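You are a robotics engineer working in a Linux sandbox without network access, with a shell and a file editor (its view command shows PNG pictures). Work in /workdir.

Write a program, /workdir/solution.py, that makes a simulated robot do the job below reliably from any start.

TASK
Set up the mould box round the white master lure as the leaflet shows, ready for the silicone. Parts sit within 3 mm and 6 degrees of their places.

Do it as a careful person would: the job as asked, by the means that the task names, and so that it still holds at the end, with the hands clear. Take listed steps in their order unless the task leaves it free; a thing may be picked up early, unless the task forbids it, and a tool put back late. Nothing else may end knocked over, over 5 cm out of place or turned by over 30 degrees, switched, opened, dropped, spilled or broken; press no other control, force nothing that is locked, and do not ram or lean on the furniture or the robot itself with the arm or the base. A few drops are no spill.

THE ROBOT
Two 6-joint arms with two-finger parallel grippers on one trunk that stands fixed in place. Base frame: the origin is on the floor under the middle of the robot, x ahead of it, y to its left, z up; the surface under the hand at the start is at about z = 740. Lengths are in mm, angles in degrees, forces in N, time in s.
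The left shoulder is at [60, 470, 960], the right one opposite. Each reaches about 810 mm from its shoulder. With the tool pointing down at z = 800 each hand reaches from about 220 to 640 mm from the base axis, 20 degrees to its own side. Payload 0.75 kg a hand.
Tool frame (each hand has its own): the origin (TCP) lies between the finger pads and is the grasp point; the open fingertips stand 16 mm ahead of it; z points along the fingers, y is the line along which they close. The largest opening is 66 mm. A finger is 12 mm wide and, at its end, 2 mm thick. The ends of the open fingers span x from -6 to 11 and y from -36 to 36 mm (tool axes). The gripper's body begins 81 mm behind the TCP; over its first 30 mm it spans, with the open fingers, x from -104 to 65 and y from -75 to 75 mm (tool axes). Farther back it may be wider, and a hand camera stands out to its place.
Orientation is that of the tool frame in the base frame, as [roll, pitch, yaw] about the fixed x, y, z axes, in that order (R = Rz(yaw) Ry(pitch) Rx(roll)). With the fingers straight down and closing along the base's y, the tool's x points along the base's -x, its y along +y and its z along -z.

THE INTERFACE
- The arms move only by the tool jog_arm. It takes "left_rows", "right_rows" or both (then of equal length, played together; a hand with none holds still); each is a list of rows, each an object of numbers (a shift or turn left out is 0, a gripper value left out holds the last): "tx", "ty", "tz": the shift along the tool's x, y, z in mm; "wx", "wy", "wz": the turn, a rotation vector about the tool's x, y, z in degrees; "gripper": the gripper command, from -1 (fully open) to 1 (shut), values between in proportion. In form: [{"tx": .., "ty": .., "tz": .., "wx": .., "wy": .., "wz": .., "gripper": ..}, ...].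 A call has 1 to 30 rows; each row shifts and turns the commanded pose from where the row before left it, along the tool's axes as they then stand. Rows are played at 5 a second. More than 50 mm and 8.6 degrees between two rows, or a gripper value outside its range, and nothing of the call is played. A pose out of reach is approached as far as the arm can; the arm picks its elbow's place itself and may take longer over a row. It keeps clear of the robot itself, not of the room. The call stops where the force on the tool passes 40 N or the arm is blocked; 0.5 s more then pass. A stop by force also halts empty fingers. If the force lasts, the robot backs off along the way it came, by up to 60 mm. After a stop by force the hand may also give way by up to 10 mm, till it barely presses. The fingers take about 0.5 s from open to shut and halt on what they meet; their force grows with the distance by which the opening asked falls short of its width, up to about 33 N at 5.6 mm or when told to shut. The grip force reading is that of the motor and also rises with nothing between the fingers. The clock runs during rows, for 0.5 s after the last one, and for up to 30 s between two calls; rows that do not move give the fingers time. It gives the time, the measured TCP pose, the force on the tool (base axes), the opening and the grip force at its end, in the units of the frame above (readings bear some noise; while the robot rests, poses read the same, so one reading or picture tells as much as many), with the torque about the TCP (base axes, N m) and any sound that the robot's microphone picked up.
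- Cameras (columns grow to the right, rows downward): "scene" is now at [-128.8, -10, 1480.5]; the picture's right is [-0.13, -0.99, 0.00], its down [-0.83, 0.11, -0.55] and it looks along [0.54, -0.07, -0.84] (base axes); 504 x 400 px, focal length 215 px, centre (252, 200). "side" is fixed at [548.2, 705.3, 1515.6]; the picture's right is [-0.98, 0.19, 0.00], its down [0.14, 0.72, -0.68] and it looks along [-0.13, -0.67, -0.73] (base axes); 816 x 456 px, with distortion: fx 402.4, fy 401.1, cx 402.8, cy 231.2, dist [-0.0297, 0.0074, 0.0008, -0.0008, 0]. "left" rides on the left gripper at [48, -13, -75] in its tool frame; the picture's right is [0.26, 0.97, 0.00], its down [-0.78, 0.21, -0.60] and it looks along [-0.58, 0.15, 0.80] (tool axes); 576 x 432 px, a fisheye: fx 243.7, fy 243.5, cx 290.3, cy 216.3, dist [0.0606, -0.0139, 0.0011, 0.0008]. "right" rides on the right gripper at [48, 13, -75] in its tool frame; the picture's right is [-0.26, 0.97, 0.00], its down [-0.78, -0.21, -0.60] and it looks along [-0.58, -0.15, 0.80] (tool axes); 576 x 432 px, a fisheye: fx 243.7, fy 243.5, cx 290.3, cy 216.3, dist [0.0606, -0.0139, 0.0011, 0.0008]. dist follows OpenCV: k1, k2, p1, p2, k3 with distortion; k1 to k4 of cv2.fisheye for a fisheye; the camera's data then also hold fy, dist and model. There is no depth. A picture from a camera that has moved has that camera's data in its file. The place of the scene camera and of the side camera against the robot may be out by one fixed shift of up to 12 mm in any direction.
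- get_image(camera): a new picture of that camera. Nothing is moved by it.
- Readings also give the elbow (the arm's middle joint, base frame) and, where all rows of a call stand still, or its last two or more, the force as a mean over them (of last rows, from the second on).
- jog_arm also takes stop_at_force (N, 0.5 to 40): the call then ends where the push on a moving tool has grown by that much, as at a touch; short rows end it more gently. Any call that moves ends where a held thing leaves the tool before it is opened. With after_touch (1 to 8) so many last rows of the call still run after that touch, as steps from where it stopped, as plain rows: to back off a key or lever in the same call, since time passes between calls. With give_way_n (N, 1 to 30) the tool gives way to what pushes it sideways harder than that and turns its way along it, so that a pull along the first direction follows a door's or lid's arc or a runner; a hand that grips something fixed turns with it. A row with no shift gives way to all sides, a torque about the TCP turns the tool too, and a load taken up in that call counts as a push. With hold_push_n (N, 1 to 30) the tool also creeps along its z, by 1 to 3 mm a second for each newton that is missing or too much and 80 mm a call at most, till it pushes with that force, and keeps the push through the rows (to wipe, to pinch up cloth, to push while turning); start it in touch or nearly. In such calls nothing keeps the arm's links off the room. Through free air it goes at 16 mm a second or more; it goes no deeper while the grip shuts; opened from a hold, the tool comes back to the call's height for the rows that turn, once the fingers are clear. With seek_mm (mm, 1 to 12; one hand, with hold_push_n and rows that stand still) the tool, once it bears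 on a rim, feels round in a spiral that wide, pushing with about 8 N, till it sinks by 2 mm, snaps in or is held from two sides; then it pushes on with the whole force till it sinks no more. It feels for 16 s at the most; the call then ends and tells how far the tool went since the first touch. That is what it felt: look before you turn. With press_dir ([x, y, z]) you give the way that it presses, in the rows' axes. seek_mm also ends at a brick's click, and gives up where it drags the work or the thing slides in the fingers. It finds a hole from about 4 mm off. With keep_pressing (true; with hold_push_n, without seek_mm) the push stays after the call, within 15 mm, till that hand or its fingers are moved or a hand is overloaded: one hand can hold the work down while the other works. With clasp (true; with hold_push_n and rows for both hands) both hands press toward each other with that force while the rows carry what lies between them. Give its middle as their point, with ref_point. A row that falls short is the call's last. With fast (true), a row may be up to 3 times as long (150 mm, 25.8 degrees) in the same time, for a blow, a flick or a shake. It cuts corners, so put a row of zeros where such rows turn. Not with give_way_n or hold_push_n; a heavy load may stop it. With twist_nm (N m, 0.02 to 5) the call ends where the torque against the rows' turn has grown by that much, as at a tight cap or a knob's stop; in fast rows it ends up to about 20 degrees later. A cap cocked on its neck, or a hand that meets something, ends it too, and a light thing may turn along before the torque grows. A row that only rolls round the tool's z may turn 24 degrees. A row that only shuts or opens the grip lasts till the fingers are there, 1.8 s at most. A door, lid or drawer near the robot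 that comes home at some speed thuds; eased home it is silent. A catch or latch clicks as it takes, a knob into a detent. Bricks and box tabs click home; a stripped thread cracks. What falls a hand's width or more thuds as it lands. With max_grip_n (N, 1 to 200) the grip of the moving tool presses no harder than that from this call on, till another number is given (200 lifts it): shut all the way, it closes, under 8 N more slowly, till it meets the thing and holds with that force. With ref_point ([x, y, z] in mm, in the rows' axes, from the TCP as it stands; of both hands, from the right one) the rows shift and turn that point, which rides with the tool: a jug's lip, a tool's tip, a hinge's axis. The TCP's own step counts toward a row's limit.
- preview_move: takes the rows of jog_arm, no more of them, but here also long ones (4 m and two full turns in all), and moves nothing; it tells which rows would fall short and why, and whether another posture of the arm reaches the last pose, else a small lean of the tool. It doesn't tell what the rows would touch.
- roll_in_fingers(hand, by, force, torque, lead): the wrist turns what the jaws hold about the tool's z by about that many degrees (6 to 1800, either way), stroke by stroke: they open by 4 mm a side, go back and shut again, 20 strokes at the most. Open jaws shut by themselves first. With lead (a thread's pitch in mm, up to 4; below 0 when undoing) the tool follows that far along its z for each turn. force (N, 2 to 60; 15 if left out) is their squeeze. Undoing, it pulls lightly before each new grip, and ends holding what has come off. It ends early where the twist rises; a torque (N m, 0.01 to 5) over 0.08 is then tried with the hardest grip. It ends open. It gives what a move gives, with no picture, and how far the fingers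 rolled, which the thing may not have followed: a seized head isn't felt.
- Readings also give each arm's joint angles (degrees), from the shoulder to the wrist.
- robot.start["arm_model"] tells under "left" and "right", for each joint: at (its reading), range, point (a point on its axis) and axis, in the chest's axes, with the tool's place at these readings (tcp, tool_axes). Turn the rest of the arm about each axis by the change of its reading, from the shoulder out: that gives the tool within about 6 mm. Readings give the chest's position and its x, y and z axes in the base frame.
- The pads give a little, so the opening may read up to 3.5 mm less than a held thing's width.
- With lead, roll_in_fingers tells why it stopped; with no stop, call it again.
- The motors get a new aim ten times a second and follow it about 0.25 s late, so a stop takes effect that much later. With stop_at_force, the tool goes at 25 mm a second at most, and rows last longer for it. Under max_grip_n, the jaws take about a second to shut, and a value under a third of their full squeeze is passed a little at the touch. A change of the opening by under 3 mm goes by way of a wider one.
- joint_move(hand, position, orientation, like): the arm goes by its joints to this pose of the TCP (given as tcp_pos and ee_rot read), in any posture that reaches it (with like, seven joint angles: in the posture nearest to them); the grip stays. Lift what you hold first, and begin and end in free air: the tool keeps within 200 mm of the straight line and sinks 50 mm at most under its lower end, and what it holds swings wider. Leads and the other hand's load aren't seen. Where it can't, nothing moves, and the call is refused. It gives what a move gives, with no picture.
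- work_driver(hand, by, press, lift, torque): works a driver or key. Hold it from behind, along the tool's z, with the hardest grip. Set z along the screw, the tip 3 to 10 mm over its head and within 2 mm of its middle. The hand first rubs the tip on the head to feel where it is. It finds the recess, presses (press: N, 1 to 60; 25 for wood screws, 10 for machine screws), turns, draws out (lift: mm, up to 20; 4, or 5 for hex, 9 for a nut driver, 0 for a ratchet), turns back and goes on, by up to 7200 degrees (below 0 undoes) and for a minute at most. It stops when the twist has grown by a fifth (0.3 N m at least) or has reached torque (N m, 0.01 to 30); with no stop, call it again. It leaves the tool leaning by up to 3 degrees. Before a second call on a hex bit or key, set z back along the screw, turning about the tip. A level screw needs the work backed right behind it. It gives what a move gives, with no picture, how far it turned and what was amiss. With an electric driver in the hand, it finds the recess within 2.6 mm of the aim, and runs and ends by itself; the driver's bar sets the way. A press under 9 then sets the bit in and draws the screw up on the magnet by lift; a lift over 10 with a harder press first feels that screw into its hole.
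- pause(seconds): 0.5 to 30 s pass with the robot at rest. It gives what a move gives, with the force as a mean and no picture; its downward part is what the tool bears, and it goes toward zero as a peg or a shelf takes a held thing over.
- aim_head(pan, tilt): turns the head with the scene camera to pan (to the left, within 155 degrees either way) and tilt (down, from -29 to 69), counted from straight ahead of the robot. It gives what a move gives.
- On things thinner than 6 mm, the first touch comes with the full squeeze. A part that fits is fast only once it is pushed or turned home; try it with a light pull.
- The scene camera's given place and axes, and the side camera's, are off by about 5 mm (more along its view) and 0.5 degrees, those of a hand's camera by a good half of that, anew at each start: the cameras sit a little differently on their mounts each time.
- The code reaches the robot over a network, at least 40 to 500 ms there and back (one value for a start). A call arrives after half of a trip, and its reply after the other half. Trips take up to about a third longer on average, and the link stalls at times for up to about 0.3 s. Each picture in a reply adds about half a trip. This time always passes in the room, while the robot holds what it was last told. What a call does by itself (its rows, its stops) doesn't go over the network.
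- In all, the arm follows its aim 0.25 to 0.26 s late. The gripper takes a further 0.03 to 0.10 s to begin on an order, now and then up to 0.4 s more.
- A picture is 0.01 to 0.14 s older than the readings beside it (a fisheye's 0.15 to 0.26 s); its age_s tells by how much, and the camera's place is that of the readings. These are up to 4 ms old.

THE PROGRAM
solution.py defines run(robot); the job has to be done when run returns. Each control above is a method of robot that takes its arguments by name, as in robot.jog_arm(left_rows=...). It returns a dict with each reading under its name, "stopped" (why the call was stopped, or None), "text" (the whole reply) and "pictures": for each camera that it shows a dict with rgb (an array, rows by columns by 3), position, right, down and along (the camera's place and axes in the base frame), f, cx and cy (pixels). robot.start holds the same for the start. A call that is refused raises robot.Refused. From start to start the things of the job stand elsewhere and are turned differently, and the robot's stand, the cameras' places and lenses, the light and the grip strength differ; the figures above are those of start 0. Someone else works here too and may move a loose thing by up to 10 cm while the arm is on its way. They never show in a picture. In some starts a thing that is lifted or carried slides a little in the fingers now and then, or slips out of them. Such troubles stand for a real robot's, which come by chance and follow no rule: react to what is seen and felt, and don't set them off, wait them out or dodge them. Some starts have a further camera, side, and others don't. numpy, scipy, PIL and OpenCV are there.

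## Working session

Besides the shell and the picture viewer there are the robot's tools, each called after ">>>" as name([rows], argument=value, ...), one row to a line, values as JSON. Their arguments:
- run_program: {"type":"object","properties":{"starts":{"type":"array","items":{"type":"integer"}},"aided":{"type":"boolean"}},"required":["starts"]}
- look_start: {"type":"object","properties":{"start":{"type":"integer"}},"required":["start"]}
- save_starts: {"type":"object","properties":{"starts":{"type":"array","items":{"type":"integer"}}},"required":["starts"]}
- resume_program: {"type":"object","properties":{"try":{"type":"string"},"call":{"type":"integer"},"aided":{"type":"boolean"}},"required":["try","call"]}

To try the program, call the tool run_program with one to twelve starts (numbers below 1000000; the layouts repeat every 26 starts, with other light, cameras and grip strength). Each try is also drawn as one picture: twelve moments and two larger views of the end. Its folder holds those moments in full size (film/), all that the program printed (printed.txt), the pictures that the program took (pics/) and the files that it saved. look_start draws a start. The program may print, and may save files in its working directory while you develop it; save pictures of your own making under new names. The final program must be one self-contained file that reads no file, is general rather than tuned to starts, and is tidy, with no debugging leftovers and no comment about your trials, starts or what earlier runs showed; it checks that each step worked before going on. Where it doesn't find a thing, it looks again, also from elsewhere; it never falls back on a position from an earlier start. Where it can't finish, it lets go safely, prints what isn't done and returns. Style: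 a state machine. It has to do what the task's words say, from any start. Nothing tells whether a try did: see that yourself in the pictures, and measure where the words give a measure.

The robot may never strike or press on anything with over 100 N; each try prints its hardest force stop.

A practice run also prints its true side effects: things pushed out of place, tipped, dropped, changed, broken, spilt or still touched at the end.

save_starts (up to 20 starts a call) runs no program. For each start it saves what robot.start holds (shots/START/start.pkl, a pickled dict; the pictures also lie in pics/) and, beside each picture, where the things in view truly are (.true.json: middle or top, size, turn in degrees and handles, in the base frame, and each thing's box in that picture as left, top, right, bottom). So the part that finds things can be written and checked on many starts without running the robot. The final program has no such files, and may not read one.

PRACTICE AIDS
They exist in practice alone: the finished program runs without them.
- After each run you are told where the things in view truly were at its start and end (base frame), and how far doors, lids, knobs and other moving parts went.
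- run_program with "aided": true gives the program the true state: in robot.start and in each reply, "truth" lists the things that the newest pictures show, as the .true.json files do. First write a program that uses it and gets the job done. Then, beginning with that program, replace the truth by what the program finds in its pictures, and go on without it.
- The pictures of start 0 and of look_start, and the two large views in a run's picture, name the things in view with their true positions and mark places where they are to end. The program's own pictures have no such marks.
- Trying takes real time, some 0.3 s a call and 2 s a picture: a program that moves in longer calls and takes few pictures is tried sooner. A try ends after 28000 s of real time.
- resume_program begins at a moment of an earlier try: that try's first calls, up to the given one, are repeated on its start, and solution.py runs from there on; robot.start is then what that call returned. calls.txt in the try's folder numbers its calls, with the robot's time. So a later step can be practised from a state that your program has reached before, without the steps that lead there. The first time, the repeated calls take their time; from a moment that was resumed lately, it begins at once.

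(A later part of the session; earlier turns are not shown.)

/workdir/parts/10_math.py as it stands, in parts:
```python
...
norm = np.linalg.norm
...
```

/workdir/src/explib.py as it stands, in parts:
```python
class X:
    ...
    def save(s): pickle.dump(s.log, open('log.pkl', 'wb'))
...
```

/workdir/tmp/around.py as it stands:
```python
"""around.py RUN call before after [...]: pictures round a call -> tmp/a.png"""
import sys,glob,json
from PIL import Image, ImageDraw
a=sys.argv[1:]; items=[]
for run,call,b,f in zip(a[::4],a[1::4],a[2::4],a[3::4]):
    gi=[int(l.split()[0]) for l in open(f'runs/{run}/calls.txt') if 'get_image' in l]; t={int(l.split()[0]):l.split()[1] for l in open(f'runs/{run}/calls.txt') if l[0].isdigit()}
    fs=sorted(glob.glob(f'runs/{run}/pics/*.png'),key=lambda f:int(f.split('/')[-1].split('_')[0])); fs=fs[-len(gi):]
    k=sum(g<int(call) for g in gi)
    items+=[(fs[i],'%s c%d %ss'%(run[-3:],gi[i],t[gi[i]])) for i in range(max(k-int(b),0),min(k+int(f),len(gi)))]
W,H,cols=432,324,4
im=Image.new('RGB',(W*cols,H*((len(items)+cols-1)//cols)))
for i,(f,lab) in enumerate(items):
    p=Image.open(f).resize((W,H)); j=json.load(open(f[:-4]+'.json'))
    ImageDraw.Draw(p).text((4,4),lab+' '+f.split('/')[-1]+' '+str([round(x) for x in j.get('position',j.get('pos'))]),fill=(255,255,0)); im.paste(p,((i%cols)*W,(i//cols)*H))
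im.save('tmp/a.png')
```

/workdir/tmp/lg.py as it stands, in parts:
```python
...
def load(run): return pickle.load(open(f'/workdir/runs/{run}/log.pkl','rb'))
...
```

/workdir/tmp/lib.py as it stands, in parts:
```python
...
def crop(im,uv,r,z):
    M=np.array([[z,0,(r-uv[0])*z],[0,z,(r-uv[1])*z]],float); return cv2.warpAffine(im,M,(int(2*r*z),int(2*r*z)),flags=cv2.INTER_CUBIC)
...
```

>>> run_program(starts=[248,249,250,251,252,253,254,255])

```text
start 248: the program ran to its end; ended at 1543 s after 726 calls; force stops 0; side effects: none; picture: runs/031_start248/film.png
truly, at the start (base frame, mm): mould plate middle [485.0, -75.0, 751.0], turned -58.0 degrees; parting bed middle [352.0, 280.0, 756.0], turned 89.0 degrees; master lure middle [512.0, 307.0, 758.0], turned -91.0 degrees; sprue wedge middle [672.0, 291.0, 750.0], turned 100.0 degrees; brass key peg middle [441.0, 220.0, 759.0], turned 126.0 degrees; brass key peg middle [443.0, 157.0, 759.0], turned -63.0 degrees; brass key peg middle [654.0, 232.0, 750.0], turned -147.0 degrees; brass key peg middle [439.0, 370.0, 759.0], turned -55.0 degrees; grooved corner post middle [651.0, -187.0, 771.0], turned -116.0 degrees; grooved corner post middle [405.0, -521.0, 780.0], turned -148.0 degrees; grooved corner post middle [316.0, -275.0, 771.0], turned 156.0 degrees; grooved corner post middle [708.0, -395.0, 750.0], turned 56.0 degrees; long mould wall middle [634.0, -373.0, 777.0], turned -83.0 degrees; long mould wall middle [570.0, -381.0, 777.0], turned -83.0 degrees; short mould wall middle [499.0, -334.0, 777.0], turned -83.0 degrees; short mould wall middle [512.0, -443.0, 777.0], turned -83.0 degrees
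truly, at the end (base frame, mm): mould plate middle [485.0, -75.0, 751.0], turned -58.0 degrees; parting bed middle [486.0, -75.0, 768.0], turned -58.0 degrees; master lure middle [483.0, -65.0, 777.0], turned -59.0 degrees; sprue wedge middle [530.0, -146.0, 780.0], turned -59.0 degrees; brass key peg middle [461.0, 2.0, 778.0], turned -123.0 degrees; brass key peg middle [429.0, -18.0, 778.0], turned 123.0 degrees; brass key peg middle [505.0, -141.0, 778.0], turned 135.0 degrees; brass key peg middle [537.0, -121.0, 778.0], turned -72.0 degrees; grooved corner post middle [459.0, 30.0, 782.0], turned -148.0 degrees; grooved corner post middle [404.0, -3.0, 782.0], turned -148.0 degrees; grooved corner post middle [512.0, -180.0, 782.0], turned 120.0 degrees; grooved corner post middle [567.0, -146.0, 782.0], turned -59.0 degrees; long mould wall middle [513.0, -58.0, 788.0], turned -58.0 degrees; long mould wall middle [458.0, -92.0, 788.0], turned -59.0 degrees; short mould wall middle [540.0, -162.0, 788.0], turned -149.0 degrees; short mould wall middle [432.0, 14.0, 788.0], turned 31.0 degrees
GRASP: the bed was not gripped
GRASP: the place is out of reach
The post is not where it was.

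start 249: the program ran to its end; ended at 1584 s after 773 calls; force stops 0; side effects: none; picture: runs/031_start249/film.png
truly, at the start (base frame, mm): mould plate middle [469.0, -62.0, 751.0], turned 93.0 degrees; parting bed middle [340.0, 304.0, 757.0], turned -84.0 degrees; master lure middle [511.0, 431.0, 750.0], turned -134.0 degrees; sprue wedge middle [448.0, 106.0, 750.0], turned 164.0 degrees; brass key peg middle [613.0, 404.0, 750.0], turned 171.0 degrees; brass key peg middle [615.0, 134.0, 750.0], turned 151.0 degrees; brass key peg middle [663.0, 247.0, 750.0], turned 13.0 degrees; brass key peg middle [434.0, 172.0, 759.0], turned 154.0 degrees; grooved corner post middle [362.0, -117.0, 771.0], turned -180.0 degrees; grooved corner post middle [288.0, -176.0, 771.0], turned -76.0 degrees; grooved corner post middle [555.0, -385.0, 780.0], turned 50.0 degrees; grooved corner post middle [312.0, -313.0, 771.0], turned -131.0 degrees; long mould wall middle [588.0, -386.0, 777.0], turned -89.0 degrees; long mould wall middle [523.0, -388.0, 777.0], turned -89.0 degrees; short mould wall middle [456.0, -334.0, 777.0], turned -89.0 degrees; short mould wall middle [459.0, -444.0, 777.0], turned -89.0 degrees
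truly, at the end (base frame, mm): mould plate middle [473.0, -64.0, 751.0], turned 94.0 degrees; parting bed middle [474.0, -64.0, 768.0], turned 94.0 degrees; master lure middle [471.0, -73.0, 777.0], turned 93.0 degrees; sprue wedge middle [469.0, 20.0, 780.0], turned 93.0 degrees; brass key peg middle [450.0, 1.0, 778.0], turned 129.0 degrees; brass key peg middle [498.0, -141.0, 778.0], turned 64.0 degrees; brass key peg middle [488.0, 2.0, 778.0], turned -12.0 degrees; brass key peg middle [459.0, -144.0, 778.0], turned 165.0 degrees; grooved corner post middle [499.0, 41.0, 782.0], turned -83.0 degrees; grooved corner post middle [512.0, -165.0, 782.0], turned 94.0 degrees; grooved corner post middle [448.0, -169.0, 782.0], turned 4.0 degrees; grooved corner post middle [435.0, 37.0, 782.0], turned -176.0 degrees; long mould wall middle [505.0, -63.0, 788.0], turned -87.0 degrees; long mould wall middle [441.0, -67.0, 788.0], turned -87.0 degrees; short mould wall middle [467.0, 38.0, 788.0], turned -176.0 degrees; short mould wall middle [480.0, -166.0, 788.0], turned -177.0 degrees
CHECK: the bed does not sit in its place
GRASP: the lure was not gripped
GRASP: the part is no longer in the fingers
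GRASP: the hand was stopped
GRASP: the part is no longer in the fingers
GRASP: the post was not gripped

start 250: the program ran to its end; ended at 1171 s after 696 calls; force stops 0; side effects: none; picture: runs/031_start250/film.png
truly, at the start (base frame, mm): mould plate middle [467.0, -28.0, 751.0], turned -90.0 degrees; parting bed middle [355.0, 269.0, 757.0], turned 60.0 degrees; master lure middle [349.0, 40.0, 749.0], turned -82.0 degrees; sprue wedge middle [741.0, 356.0, 750.0], turned -34.0 degrees; brass key peg middle [550.0, 68.0, 750.0], turned 79.0 degrees; brass key peg middle [567.0, 399.0, 759.0], turned -105.0 degrees; brass key peg middle [424.0, 406.0, 744.0], turned -170.0 degrees; brass key peg middle [299.0, 65.0, 750.0], turned -104.0 degrees; grooved corner post middle [272.0, -67.0, 771.0], turned -138.0 degrees; grooved corner post middle [325.0, -173.0, 771.0], turned -15.0 degrees; grooved corner post middle [431.0, -287.0, 780.0], turned -46.0 degrees; grooved corner post middle [688.0, -435.0, 750.0], turned -117.0 degrees; long mould wall middle [599.0, -387.0, 777.0], turned -89.0 degrees; long mould wall middle [534.0, -389.0, 777.0], turned -89.0 degrees; short mould wall middle [468.0, -335.0, 777.0], turned -89.0 degrees; short mould wall middle [470.0, -445.0, 777.0], turned -89.0 degrees
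truly, at the end (base frame, mm): mould plate middle [468.0, -28.0, 751.0], turned -90.0 degrees; parting bed middle [468.0, -27.0, 768.0], turned 90.0 degrees; master lure middle [465.0, -37.0, 777.0], turned 90.0 degrees; sprue wedge middle [468.0, 56.0, 780.0], turned 90.0 degrees; brass key peg middle [486.0, 39.0, 778.0], turned 89.0 degrees; brass key peg middle [448.0, 39.0, 778.0], turned -134.0 degrees; brass key peg middle [448.0, -106.0, 778.0], turned 75.0 degrees; brass key peg middle [487.0, -106.0, 778.0], turned 175.0 degrees; grooved corner post middle [500.0, 76.0, 782.0], turned -90.0 degrees; grooved corner post middle [435.0, -130.0, 782.0], turned -89.0 degrees; grooved corner post middle [499.0, -130.0, 782.0], turned -90.0 degrees; grooved corner post middle [436.0, 76.0, 782.0], turned 180.0 degrees; long mould wall middle [500.0, -27.0, 788.0], turned -90.0 degrees; long mould wall middle [436.0, -26.0, 788.0], turned -90.0 degrees; short mould wall middle [468.0, -130.0, 788.0], turned 180.0 degrees; short mould wall middle [469.0, 76.0, 788.0], turned 180.0 degrees
GRASP: the peg was not gripped

start 251: the program ran to its end; ended at 972 s after 561 calls; force stops 0; side effects: none; picture: runs/031_start251/film.png
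truly, at the start (base frame, mm): mould plate middle [439.0, -2.0, 751.0], turned 154.0 degrees; parting bed middle [368.0, 267.0, 757.0], turned -90.0 degrees; master lure middle [713.0, 310.0, 749.0], turned -80.0 degrees; sprue wedge middle [571.0, 134.0, 750.0], turned -167.0 degrees; brass key peg middle [314.0, 204.0, 759.0], turned 132.0 degrees; brass key peg middle [431.0, 205.0, 759.0], turned -107.0 degrees; brass key peg middle [449.0, 379.0, 759.0], turned 68.0 degrees; brass key peg middle [560.0, 413.0, 750.0], turned -130.0 degrees; grooved corner post middle [470.0, -355.0, 780.0], turned -127.0 degrees; grooved corner post middle [613.0, -342.0, 771.0], turned 84.0 degrees; grooved corner post middle [574.0, -203.0, 753.0], turned 0.0 degrees; grooved corner post middle [329.0, -280.0, 780.0], turned 163.0 degrees; long mould wall middle [568.0, -363.0, 777.0], turned -90.0 degrees; long mould wall middle [503.0, -363.0, 777.0], turned -90.0 degrees; short mould wall middle [438.0, -308.0, 777.0], turned -90.0 degrees; short mould wall middle [438.0, -418.0, 777.0], turned -90.0 degrees
truly, at the end (base frame, mm): mould plate middle [439.0, -3.0, 751.0], turned 154.0 degrees; parting bed middle [439.0, -2.0, 768.0], turned 154.0 degrees; master lure middle [447.0, -8.0, 777.0], turned 154.0 degrees; sprue wedge middle [365.0, 34.0, 780.0], turned 154.0 degrees; brass key peg middle [371.0, 9.0, 778.0], turned -126.0 degrees; brass key peg middle [389.0, 44.0, 778.0], turned 174.0 degrees; grooved corner post middle [518.0, -77.0, 782.0], turned -116.0 degrees; grooved corner post middle [360.0, 72.0, 782.0], turned 154.0 degrees; grooved corner post middle [546.0, -19.0, 782.0], turned 154.0 degrees; grooved corner post middle [332.0, 14.0,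 782.0], turned 155.0 degrees; long mould wall middle [425.0, -32.0, 788.0], turned 154.0 degrees; long mould wall middle [453.0, 26.0, 788.0], turned -26.0 degrees; short mould wall middle [533.0, -47.0, 788.0], turned -116.0 degrees; short mould wall middle [346.0, 44.0, 788.0], turned -117.0 degrees; wall board middle [452.0, -363.0, 751.0], turned -90.0 degrees; master board middle [453.0, 267.0, 748.0], turned -90.0 degrees
The post is not where it was.

start 252: the program ran to its end; ended at 1324 s after 750 calls; force stops 0; side effects: none; picture: runs/031_start252/film.png
truly, at the start (base frame, mm): mould plate middle [530.0, -31.0, 751.0], turned -105.0 degrees; parting bed middle [358.0, 302.0, 757.0], turned -89.0 degrees; master lure middle [339.0, 30.0, 749.0], turned -83.0 degrees; sprue wedge middle [692.0, 257.0, 750.0], turned -127.0 degrees; brass key peg middle [617.0, 331.0, 750.0], turned -152.0 degrees; brass key peg middle [276.0, 298.0, 744.0], turned -90.0 degrees; brass key peg middle [420.0, 302.0, 759.0], turned -54.0 degrees; brass key peg middle [465.0, 381.0, 759.0], turned -158.0 degrees; grooved corner post middle [527.0, -226.0, 771.0], turned -82.0 degrees; grooved corner post middle [413.0, -509.0, 771.0], turned -179.0 degrees; grooved corner post middle [322.0, -500.0, 771.0], turned 80.0 degrees; grooved corner post middle [653.0, -383.0, 750.0], turned 105.0 degrees; long mould wall middle [568.0, -363.0, 777.0], turned -90.0 degrees; long mould wall middle [503.0, -363.0, 777.0], turned -90.0 degrees; short mould wall middle [438.0, -308.0, 777.0], turned -90.0 degrees; short mould wall middle [438.0, -418.0, 777.0], turned -90.0 degrees
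truly, at the end (base frame, mm): mould plate middle [530.0, -31.0, 751.0], turned -105.0 degrees; parting bed middle [530.0, -31.0, 768.0], turned -105.0 degrees; master lure middle [533.0, -22.0, 777.0], turned -103.0 degrees; sprue wedge middle [509.0, -111.0, 780.0], turned -105.0 degrees; brass key peg middle [532.0, 51.0, 778.0], turned 179.0 degrees; brass key peg middle [532.0, -99.0, 778.0], turned -134.0 degrees; brass key peg middle [495.0, -90.0, 778.0], turned 147.0 degrees; brass key peg middle [569.0, 41.0, 778.0], turned -21.0 degrees; grooved corner post middle [535.0, -139.0, 782.0], turned -15.0 degrees; grooved corner post middle [472.0, -122.0, 782.0], turned -105.0 degrees; grooved corner post middle [525.0, 77.0, 782.0], turned -15.0 degrees; grooved corner post middle [588.0, 61.0, 782.0], turned -15.0 degrees; long mould wall middle [562.0, -38.0, 788.0], turned -105.0 degrees; long mould wall middle [499.0, -22.0, 788.0], turned -105.0 degrees; short mould wall middle [505.0, -131.0, 788.0], turned 165.0 degrees; short mould wall middle [557.0, 69.0, 788.0], turned 166.0 degrees
SEAT: the peg has slid in the fingers

start 253: the program ran to its end; ended at 1077 s after 663 calls; force stops 0; side effects: none; picture: runs/031_start253/film.png
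truly, at the start (base frame, mm): mould plate middle [471.0, -55.0, 751.0], turned -92.0 degrees; parting bed middle [353.0, 128.0, 756.0], turned 93.0 degrees; master lure middle [478.0, 117.0, 749.0], turned 1.0 degrees; sprue wedge middle [583.0, 41.0, 750.0], turned -43.0 degrees; brass key peg middle [617.0, 416.0, 750.0], turned 9.0 degrees; brass key peg middle [296.0, 202.0, 750.0], turned -116.0 degrees; brass key peg middle [601.0, 96.0, 750.0], turned 18.0 degrees; brass key peg middle [412.0, 292.0, 759.0], turned -155.0 degrees; grooved corner post middle [458.0, -499.0, 771.0], turned -9.0 degrees; grooved corner post middle [347.0, -181.0, 771.0], turned -131.0 degrees; grooved corner post middle [294.0, -178.0, 771.0], turned -169.0 degrees; grooved corner post middle [268.0, -334.0, 771.0], turned 75.0 degrees; long mould wall middle [598.0, -346.0, 777.0], turned -89.0 degrees; long mould wall middle [533.0, -347.0, 777.0], turned -89.0 degrees; short mould wall middle [467.0, -293.0, 777.0], turned -89.0 degrees; short mould wall middle [469.0, -403.0, 777.0], turned -89.0 degrees
truly, at the end (base frame, mm): mould plate middle [471.0, -55.0, 751.0], turned -92.0 degrees; parting bed middle [472.0, -55.0, 768.0], turned 88.0 degrees; master lure middle [470.0, -64.0, 777.0], turned 88.0 degrees; sprue wedge middle [475.0, 28.0, 780.0], turned 88.0 degrees; brass key peg middle [494.0, 10.0, 778.0], turned -30.0 degrees; brass key peg middle [487.0, -135.0, 778.0], turned 58.0 degrees; brass key peg middle [450.0, -133.0, 778.0], turned 47.0 degrees; brass key peg middle [455.0, 12.0, 778.0], turned 114.0 degrees; grooved corner post middle [499.0, -160.0, 782.0], turned -2.0 degrees; grooved corner post middle [435.0, -157.0, 782.0], turned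 179.0 degrees; grooved corner post middle [507.0, 46.0, 782.0], turned 178.0 degrees; grooved corner post middle [443.0, 49.0, 782.0], turned -94.0 degrees; long mould wall middle [504.0, -56.0, 788.0], turned -92.0 degrees; long mould wall middle [439.0, -53.0, 788.0], turned -93.0 degrees; short mould wall middle [468.0, -158.0, 788.0], turned 178.0 degrees; short mould wall middle [476.0, 47.0, 788.0], turned 178.0 degrees

start 254: the program ran to its end; ended at 1153 s after 607 calls; force stops 0; side effects: none; picture: runs/031_start254/film.png
truly, at the start (base frame, mm): mould plate middle [476.0, -175.0, 751.0], turned -90.0 degrees; parting bed middle [378.0, 131.0, 757.0], turned -89.0 degrees; master lure middle [337.0, -178.0, 749.0], turned 87.0 degrees; sprue wedge middle [578.0, -96.0, 750.0], turned 54.0 degrees; brass key peg middle [549.0, 296.0, 750.0], turned -13.0 degrees; brass key peg middle [282.0, 27.0, 750.0], turned -105.0 degrees; brass key peg middle [476.0, 242.0, 759.0], turned -176.0 degrees; brass key peg middle [571.0, -40.0, 750.0], turned 129.0 degrees; grooved corner post middle [411.0, -600.0, 771.0], turned -102.0 degrees; grooved corner post middle [265.0, -371.0, 771.0], turned -9.0 degrees; grooved corner post middle [653.0, -494.0, 750.0], turned 97.0 degrees; grooved corner post middle [261.0, -504.0, 750.0], turned -15.0 degrees; long mould wall middle [567.0, -459.0, 777.0], turned -90.0 degrees; long mould wall middle [502.0, -459.0, 777.0], turned -90.0 degrees; short mould wall middle [437.0, -404.0, 777.0], turned -90.0 degrees; short mould wall middle [437.0, -514.0, 777.0], turned -90.0 degrees
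truly, at the end (base frame, mm): mould plate middle [476.0, -175.0, 751.0], turned -90.0 degrees; parting bed middle [476.0, -176.0, 768.0], turned -90.0 degrees; master lure middle [477.0, -166.0, 777.0], turned -89.0 degrees; sprue wedge middle [477.0, -260.0, 780.0], turned -90.0 degrees; brass key peg middle [457.0, -97.0, 778.0], turned 62.0 degrees; brass key peg middle [496.0, -242.0, 778.0], turned -139.0 degrees; brass key peg middle [495.0, -97.0, 778.0], turned -96.0 degrees; brass key peg middle [457.0, -242.0, 778.0], turned -20.0 degrees; grooved corner post middle [508.0, -279.0, 782.0], turned -90.0 degrees; grooved corner post middle [444.0, -279.0, 782.0], turned -2.0 degrees; grooved corner post middle [444.0, -72.0, 782.0], turned -179.0 degrees; grooved corner post middle [509.0, -72.0, 782.0], turned 0.0 degrees; long mould wall middle [444.0, -175.0, 788.0], turned -90.0 degrees; long mould wall middle [508.0, -175.0, 788.0], turned -90.0 degrees; short mould wall middle [477.0, -72.0, 788.0], turned 180.0 degrees; short mould wall middle [477.0, -279.0, 788.0], turned 0.0 degrees
GRASP: the part is no longer in the fingers

start 255: the program ran to its end; ended at 1279 s after 752 calls; force stops 0; side effects: none; picture: runs/031_start255/film.png
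truly, at the start (base frame, mm): mould plate middle [473.0, -37.0, 751.0], turned 149.0 degrees; parting bed middle [307.0, 286.0, 757.0], turned 85.0 degrees; master lure middle [726.0, 332.0, 749.0], turned -152.0 degrees; sprue wedge middle [457.0, 221.0, 759.0], turned 144.0 degrees; brass key peg middle [405.0, 324.0, 759.0], turned 30.0 degrees; brass key peg middle [423.0, 266.0, 759.0], turned 83.0 degrees; brass key peg middle [612.0, 207.0, 750.0], turned -163.0 degrees; brass key peg middle [505.0, 261.0, 759.0], turned -178.0 degrees; grooved corner post middle [674.0, -365.0, 750.0], turned 73.0 degrees; grooved corner post middle [389.0, -189.0, 771.0], turned -178.0 degrees; grooved corner post middle [279.0, -162.0, 771.0], turned -79.0 degrees; grooved corner post middle [323.0, -223.0, 771.0], turned -171.0 degrees; long mould wall middle [594.0, -347.0, 777.0], turned -88.0 degrees; long mould wall middle [529.0, -349.0, 777.0], turned -88.0 degrees; short mould wall middle [462.0, -297.0, 777.0], turned -88.0 degrees; short mould wall middle [466.0, -407.0, 777.0], turned -88.0 degrees
truly, at the end (base frame, mm): mould plate middle [473.0, -37.0, 751.0], turned 149.0 degrees; parting bed middle [474.0, -37.0, 768.0], turned -31.0 degrees; master lure middle [467.0, -29.0, 777.0], turned -31.0 degrees; sprue wedge middle [547.0, -79.0, 780.0], turned -31.0 degrees; brass key peg middle [540.0, -54.0, 778.0], turned -151.0 degrees; brass key peg middle [397.0, -13.0, 778.0], turned -57.0 degrees; brass key peg middle [522.0, -87.0, 778.0], turned -137.0 degrees; brass key peg middle [416.0, 19.0, 778.0], turned 104.0 degrees; grooved corner post middle [578.0, -62.0, 782.0], turned -31.0 degrees; grooved corner post middle [401.0, 43.0, 782.0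], turned 150.0 degrees; grooved corner post middle [368.0, -13.0, 782.0], turned -31.0 degrees; grooved corner post middle [546.0, -117.0, 782.0], turned 150.0 degrees; long mould wall middle [457.0, -65.0, 788.0], turned 150.0 degrees; long mould wall middle [490.0, -9.0, 788.0], turned -31.0 degrees; short mould wall middle [562.0, -89.0, 788.0], turned -121.0 degrees; short mould wall middle [385.0, 15.0, 788.0], turned -121.0 degrees
```

```bash
cd /workdir && cat >> tmp/ends.txt <<'E'
248: 485 -75 751 -58; 486 -75 768 -58; 483 -65 777 -59; 530 -146 780 -59; 461 2 778; 429 -18 778; 505 -141 778; 537 -121 778; 459 30 782 -148; 404 -3 782 -148; 512 -180 782 120; 567 -146 782 -59; 513 -58 788 -58; 458 -92 788 -59; 540 -162 788 -149; 432 14 788 31
249: 473 -64 751 94; 474 -64 768 94; 471 -73 777 93; 469 20 780 93; 450 1 778; 498 -141 778; 488 2 778; 459 -144 778; 499 41 782 -83; 512 -165 782 94; 448 -169 782 4; 435 37 782 -176; 505 -63 788 -87; 441 -67 788 -87; 467 38 788 -176; 480 -166 788 -177
250: 468 -28 751 -90; 468 -27 768 90; 465 -37 777 90; 468 56 780 90; 486 39 778; 448 39 778; 448 -106 778; 487 -106 778; 500 76 782 -90; 435 -130 782 -89; 499 -130 782 -90; 436 76 782 180; 500 -27 788 -90; 436 -26 788 -90; 468 -130 788 180; 469 76 788 180
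251: 439 -3 751 154; 439 -2 768 154; 447 -8 777 154; 365 34 780 154; 371 9 778; 389 44 778; 371 9 778; 389 44 778; 518 -77 782 -116; 360 72 782 154; 546 -19 782 154; 332 14 782 155; 425 -32 788 154; 453 26 788 -26; 533 -47 788 -116; 346 44 788 -117
252: 530 -31 751 -105; 530 -31 768 -105; 533 -22 777 -103; 509 -111 780 -105; 532 51 778; 532 -99 778; 495 -90 778; 569 41 778; 535 -139 782 -15; 472 -122 782 -105; 525 77 782 -15; 588 61 782 -15; 562 -38 788 -105; 499 -22 788 -105; 505 -131 788 165; 557 69 788 166
253: 471 -55 751 -92; 472 -55 768 88; 470 -64 777 88; 475 28 780 88; 494 10 778; 487 -135 778; 450 -133 778; 455 12 778; 499 -160 782 -2; 435 -157 782 179; 507 46 782 178; 443 49 782 -94; 504 -56 788 -92; 439 -53 788 -93; 468 -158 788 178; 476 47 788 178
254: 476 -175 751 -90; 476 -176 768 -90; 477 -166 777 -89; 477 -260 780 -90; 457 -97 778; 496 -242 778; 495 -97 778; 457 -242 778; 508 -279 782 -90; 444 -279 782 -2; 444 -72 782 -179; 509 -72 782 0; 444 -175 788 -90; 508 -175 788 -90; 477 -72 788 180; 477 -279 788 0
255: 473 -37 751 149; 474 -37 768 -31; 467 -29 777 -31; 547 -79 780 -31; 540 -54 778; 397 -13 778; 522 -87 778; 416 19 778; 578 -62 782 -31; 401 43 782 150; 368 -13 782 -31; 546 -117 782 150; 457 -65 788 150; 490 -9 788 -31; 562 -89 788 -121; 385 15 788 -121
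E
python3 tmp/ends.py 248 249 250 251 252 253 254 255
for s in 248 249 250 251 252 253 254 255; do echo "== $s" $(grep joint_move runs/031_start$s/calls.txt | tail -n +3 | awk '{print $1}'); done
python3 - <<'E'
import glob
from PIL import Image, ImageDraw
items=[]
for run in ['031_start251','031_start250','031_start252']:
    fs=sorted(glob.glob(f'runs/{run}/pics/*.png'),key=lambda f:int(f.split('/')[-1].split('_')[0]))
    items+=[(f,run) for f in fs[-3:]]
W,H=576,432
im=Image.new('RGB',(W*3,H*3))
for i,(f,run) in enumerate(items):
    p=Image.open(f).convert('RGB'); ImageDraw.Draw(p).text((4,4),run+' '+f.split('/')[-1],fill=(255,255,0)); im.paste(p,((i%3)*W,(i//3)*H))
im.save('tmp/a.png')
E
```

```text
248 OK  bed 1.0/0 lure 1.6/1 wedge 0.6/1 peg 2.0/0 post 1.8/2 long wall 1.0/1 short wall 2.3/1
249 OK  bed 1.0/0 lure 1.0/1 wedge 1.9/1 peg 1.5/0 post 1.4/3 long wall 1.3/1 short wall 1.5/1
250 OK  bed 1.0/0 lure 1.2/0 wedge 0.3/0 peg 1.4/0 post 1.5/1 long wall 2.1/0 short wall 1.5/0
251 BAD bed 1.0/0 lure 1.1/0 wedge 1.5/0 peg 1.5/0 post 1.3/1 long wall 0.6/0 short wall 2.0/1
252 OK  bed 0.2/0 lure 1.5/2 wedge 1.3/0 peg 1.2/0 post 1.0/0 long wall 1.8/0 short wall 1.8/1
253 OK  bed 1.0/0 lure 1.4/0 wedge 1.4/0 peg 1.8/0 post 1.1/2 long wall 1.1/1 short wall 1.8/0
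254 OK  bed 1.0/0 lure 1.2/1 wedge 1.5/0 peg 1.3/0 post 1.1/2 long wall 0.5/0 short wall 1.5/0
255 OK  bed 1.0/0 lure 1.8/0 wedge 2.4/0 peg 2.1/0 post 1.7/1 long wall 0.9/1 short wall 1.4/0
== 248 55 404
== 249 72 137 415 525 551 576
== 250 272
== 251
== 252 251
== 253
== 254 434
== 255
```

View /workdir/tmp/a.png

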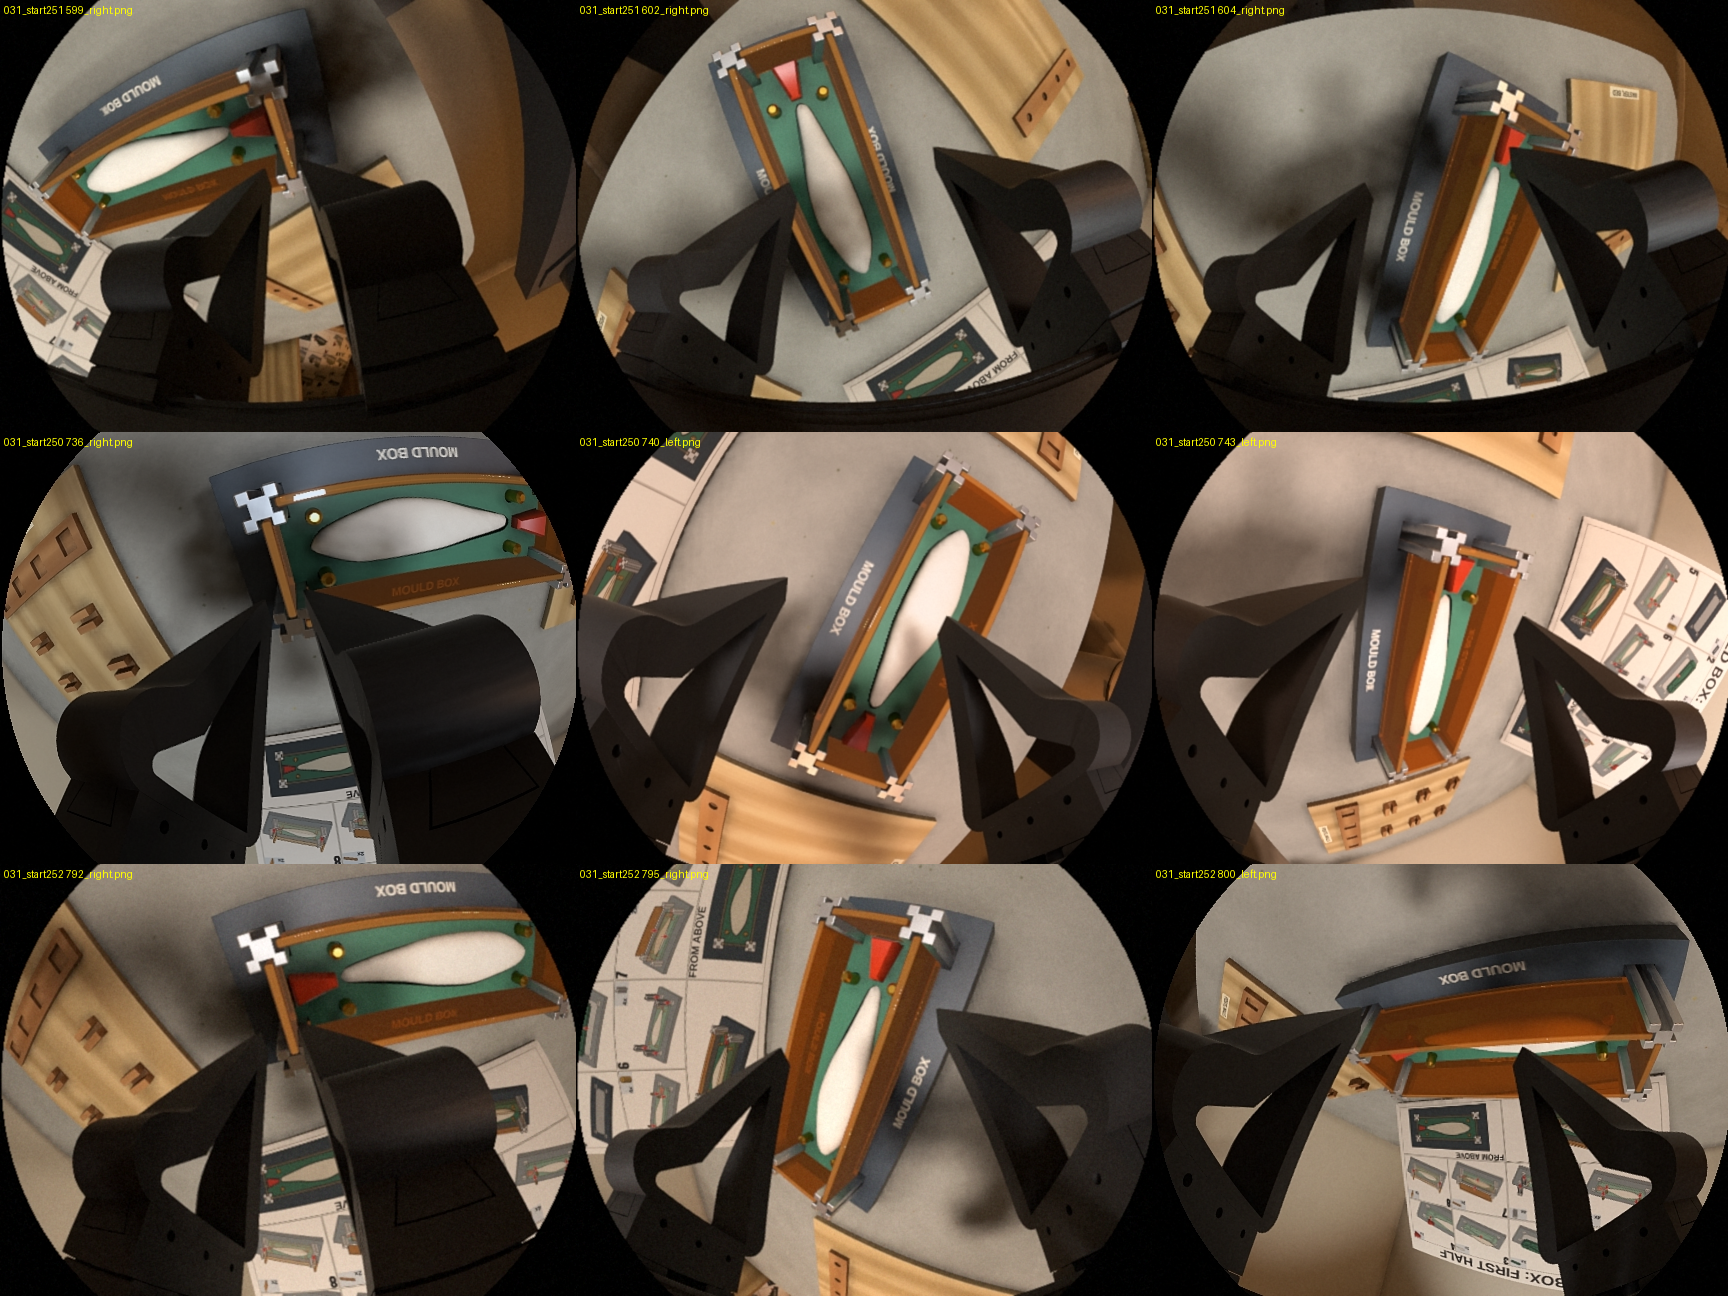

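```bash
cd /workdir && python3 tmp/around.py 031_start249 137 2 2 031_start249 415 3 3 031_start249 525 2 1 031_start249 551 2 2 031_start249 576 2 1 031_start254 434 3 2 031_start248 55 2 1
```

```text
(no output)
```

View /workdir/tmp/a.png

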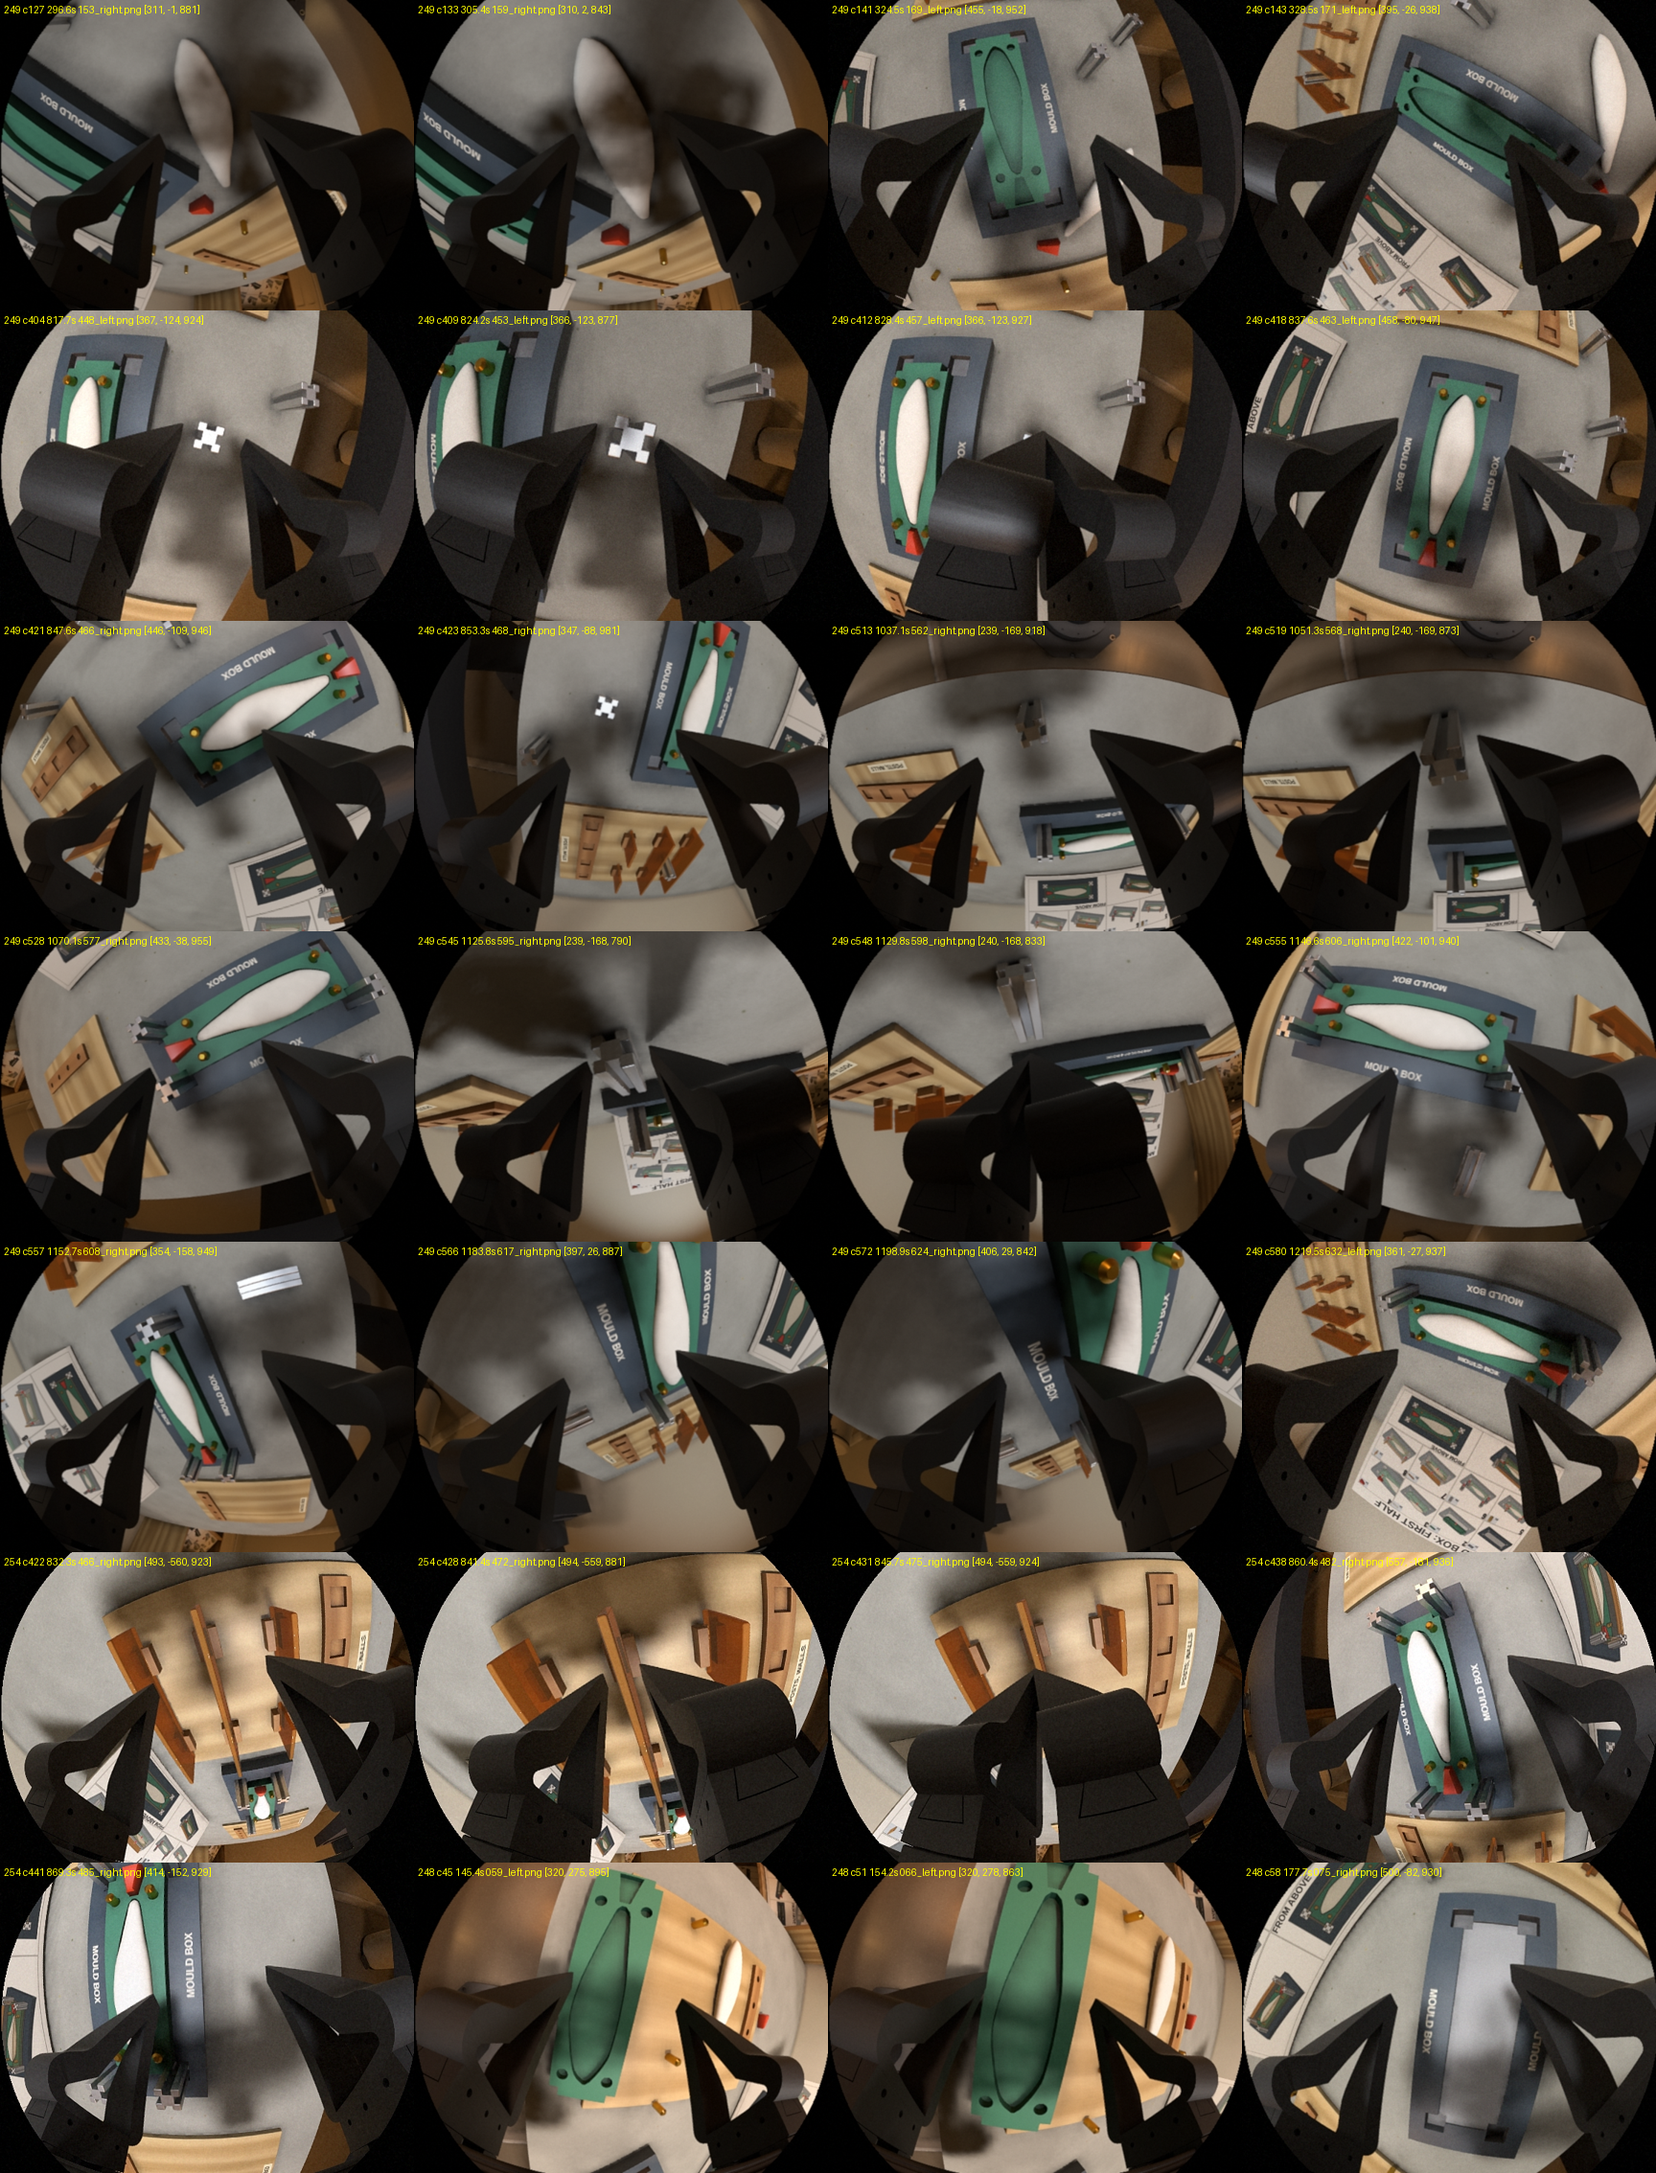

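```bash
cd /workdir && cat > tmp/pegtops.py <<'E'
"""pegtops.py RUN...: for each seated peg, the closest views from straight above -> tmp/b.png"""
import sys,glob,json,cv2,numpy as np
from PIL import Image, ImageDraw
ends={l.split(':')[0]:[list(map(float,r.split())) for r in l.split(':')[1].split(';')] for l in open('tmp/ends.txt')}
rows=[]
for run in sys.argv[1:]:
    fs=sorted(glob.glob(f'runs/{run}/pics/*.png'),key=lambda f:int(f.split('/')[-1].split('_')[0]))
    fs=[f for f in fs if 'left' in f or 'right' in f]; row=[]
    for peg in ends[run[-3:]][4:8]:
        top=np.array(peg[:3])+(0,0,11); best=[]
        for f in fs[int(len(fs)*.3):]:
            j=json.load(open(f[:-4]+'.json')); eye=np.array(j.get('position',j.get('pos')))
            d=top-eye; tilt=np.degrees(np.arctan2(np.hypot(*d[:2]),-d[2]))
            if tilt>28: continue
            c=np.array([j['right'],j['down'],j['along']])@d; th=np.arctan2(np.hypot(*c[:2]),c[2])
            uv=np.array([j['cx'],j['cy']])+j['f']*th*(1+.06*th*th)*c[:2]/np.hypot(*c[:2])
            if not(30<uv[0]<546 and 30<uv[1]<402): continue
            im=np.array(Image.open(f).convert('RGB')); u,v=uv.astype(int); w=im[v-26:v+26,u-26:u+26].astype(int)
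            m=((w[...,0]>w[...,2]+35)&(w[...,1]>w[...,2]+22)&(w[...,0]>=w[...,1])&(w[...,0]<w[...,1]*1.45)); g=(w[...,1]>w[...,0]+12).mean()
            n,lab,st,ce=cv2.connectedComponentsWithStats(m.astype('uint8'))
            ok=[i for i in range(1,n) if 40<st[i,4]<450 and max(st[i,2:4])<30]
            if not ok or g<.2: continue
            i=min(ok,key=lambda i:np.hypot(*(ce[i]-26))); x,y=(ce[i]-26+(u,v)).astype(int)
            best.append((np.linalg.norm(d)+2.5*tilt,f,x,y))
        for _,f,x,y in (sorted(best)[:2]+[(0,None,0,0)]*2)[:2]:
            p=Image.open(f).convert('RGB').crop((x-15,y-15,x+15,y+15)).resize((200,200),Image.BICUBIC) if f else Image.new('RGB',(200,200))
            ImageDraw.Draw(p).text((2,2),run[-3:]+' '+(f.split('/')[-1] if f else ''),fill=(255,255,255)); row.append(p)
    rows.append(row)
im=Image.new('RGB',(1600,200*len(rows)))
for r,row in enumerate(rows):
    for c,p in enumerate(row): im.paste(p,(200*c,200*r))
im.save('tmp/b.png')
E
python3 tmp/pegtops.py 029_start236 029_start237 030_start245 031_start249 031_start250 031_start252 031_start254
```

```text
(no output)
```

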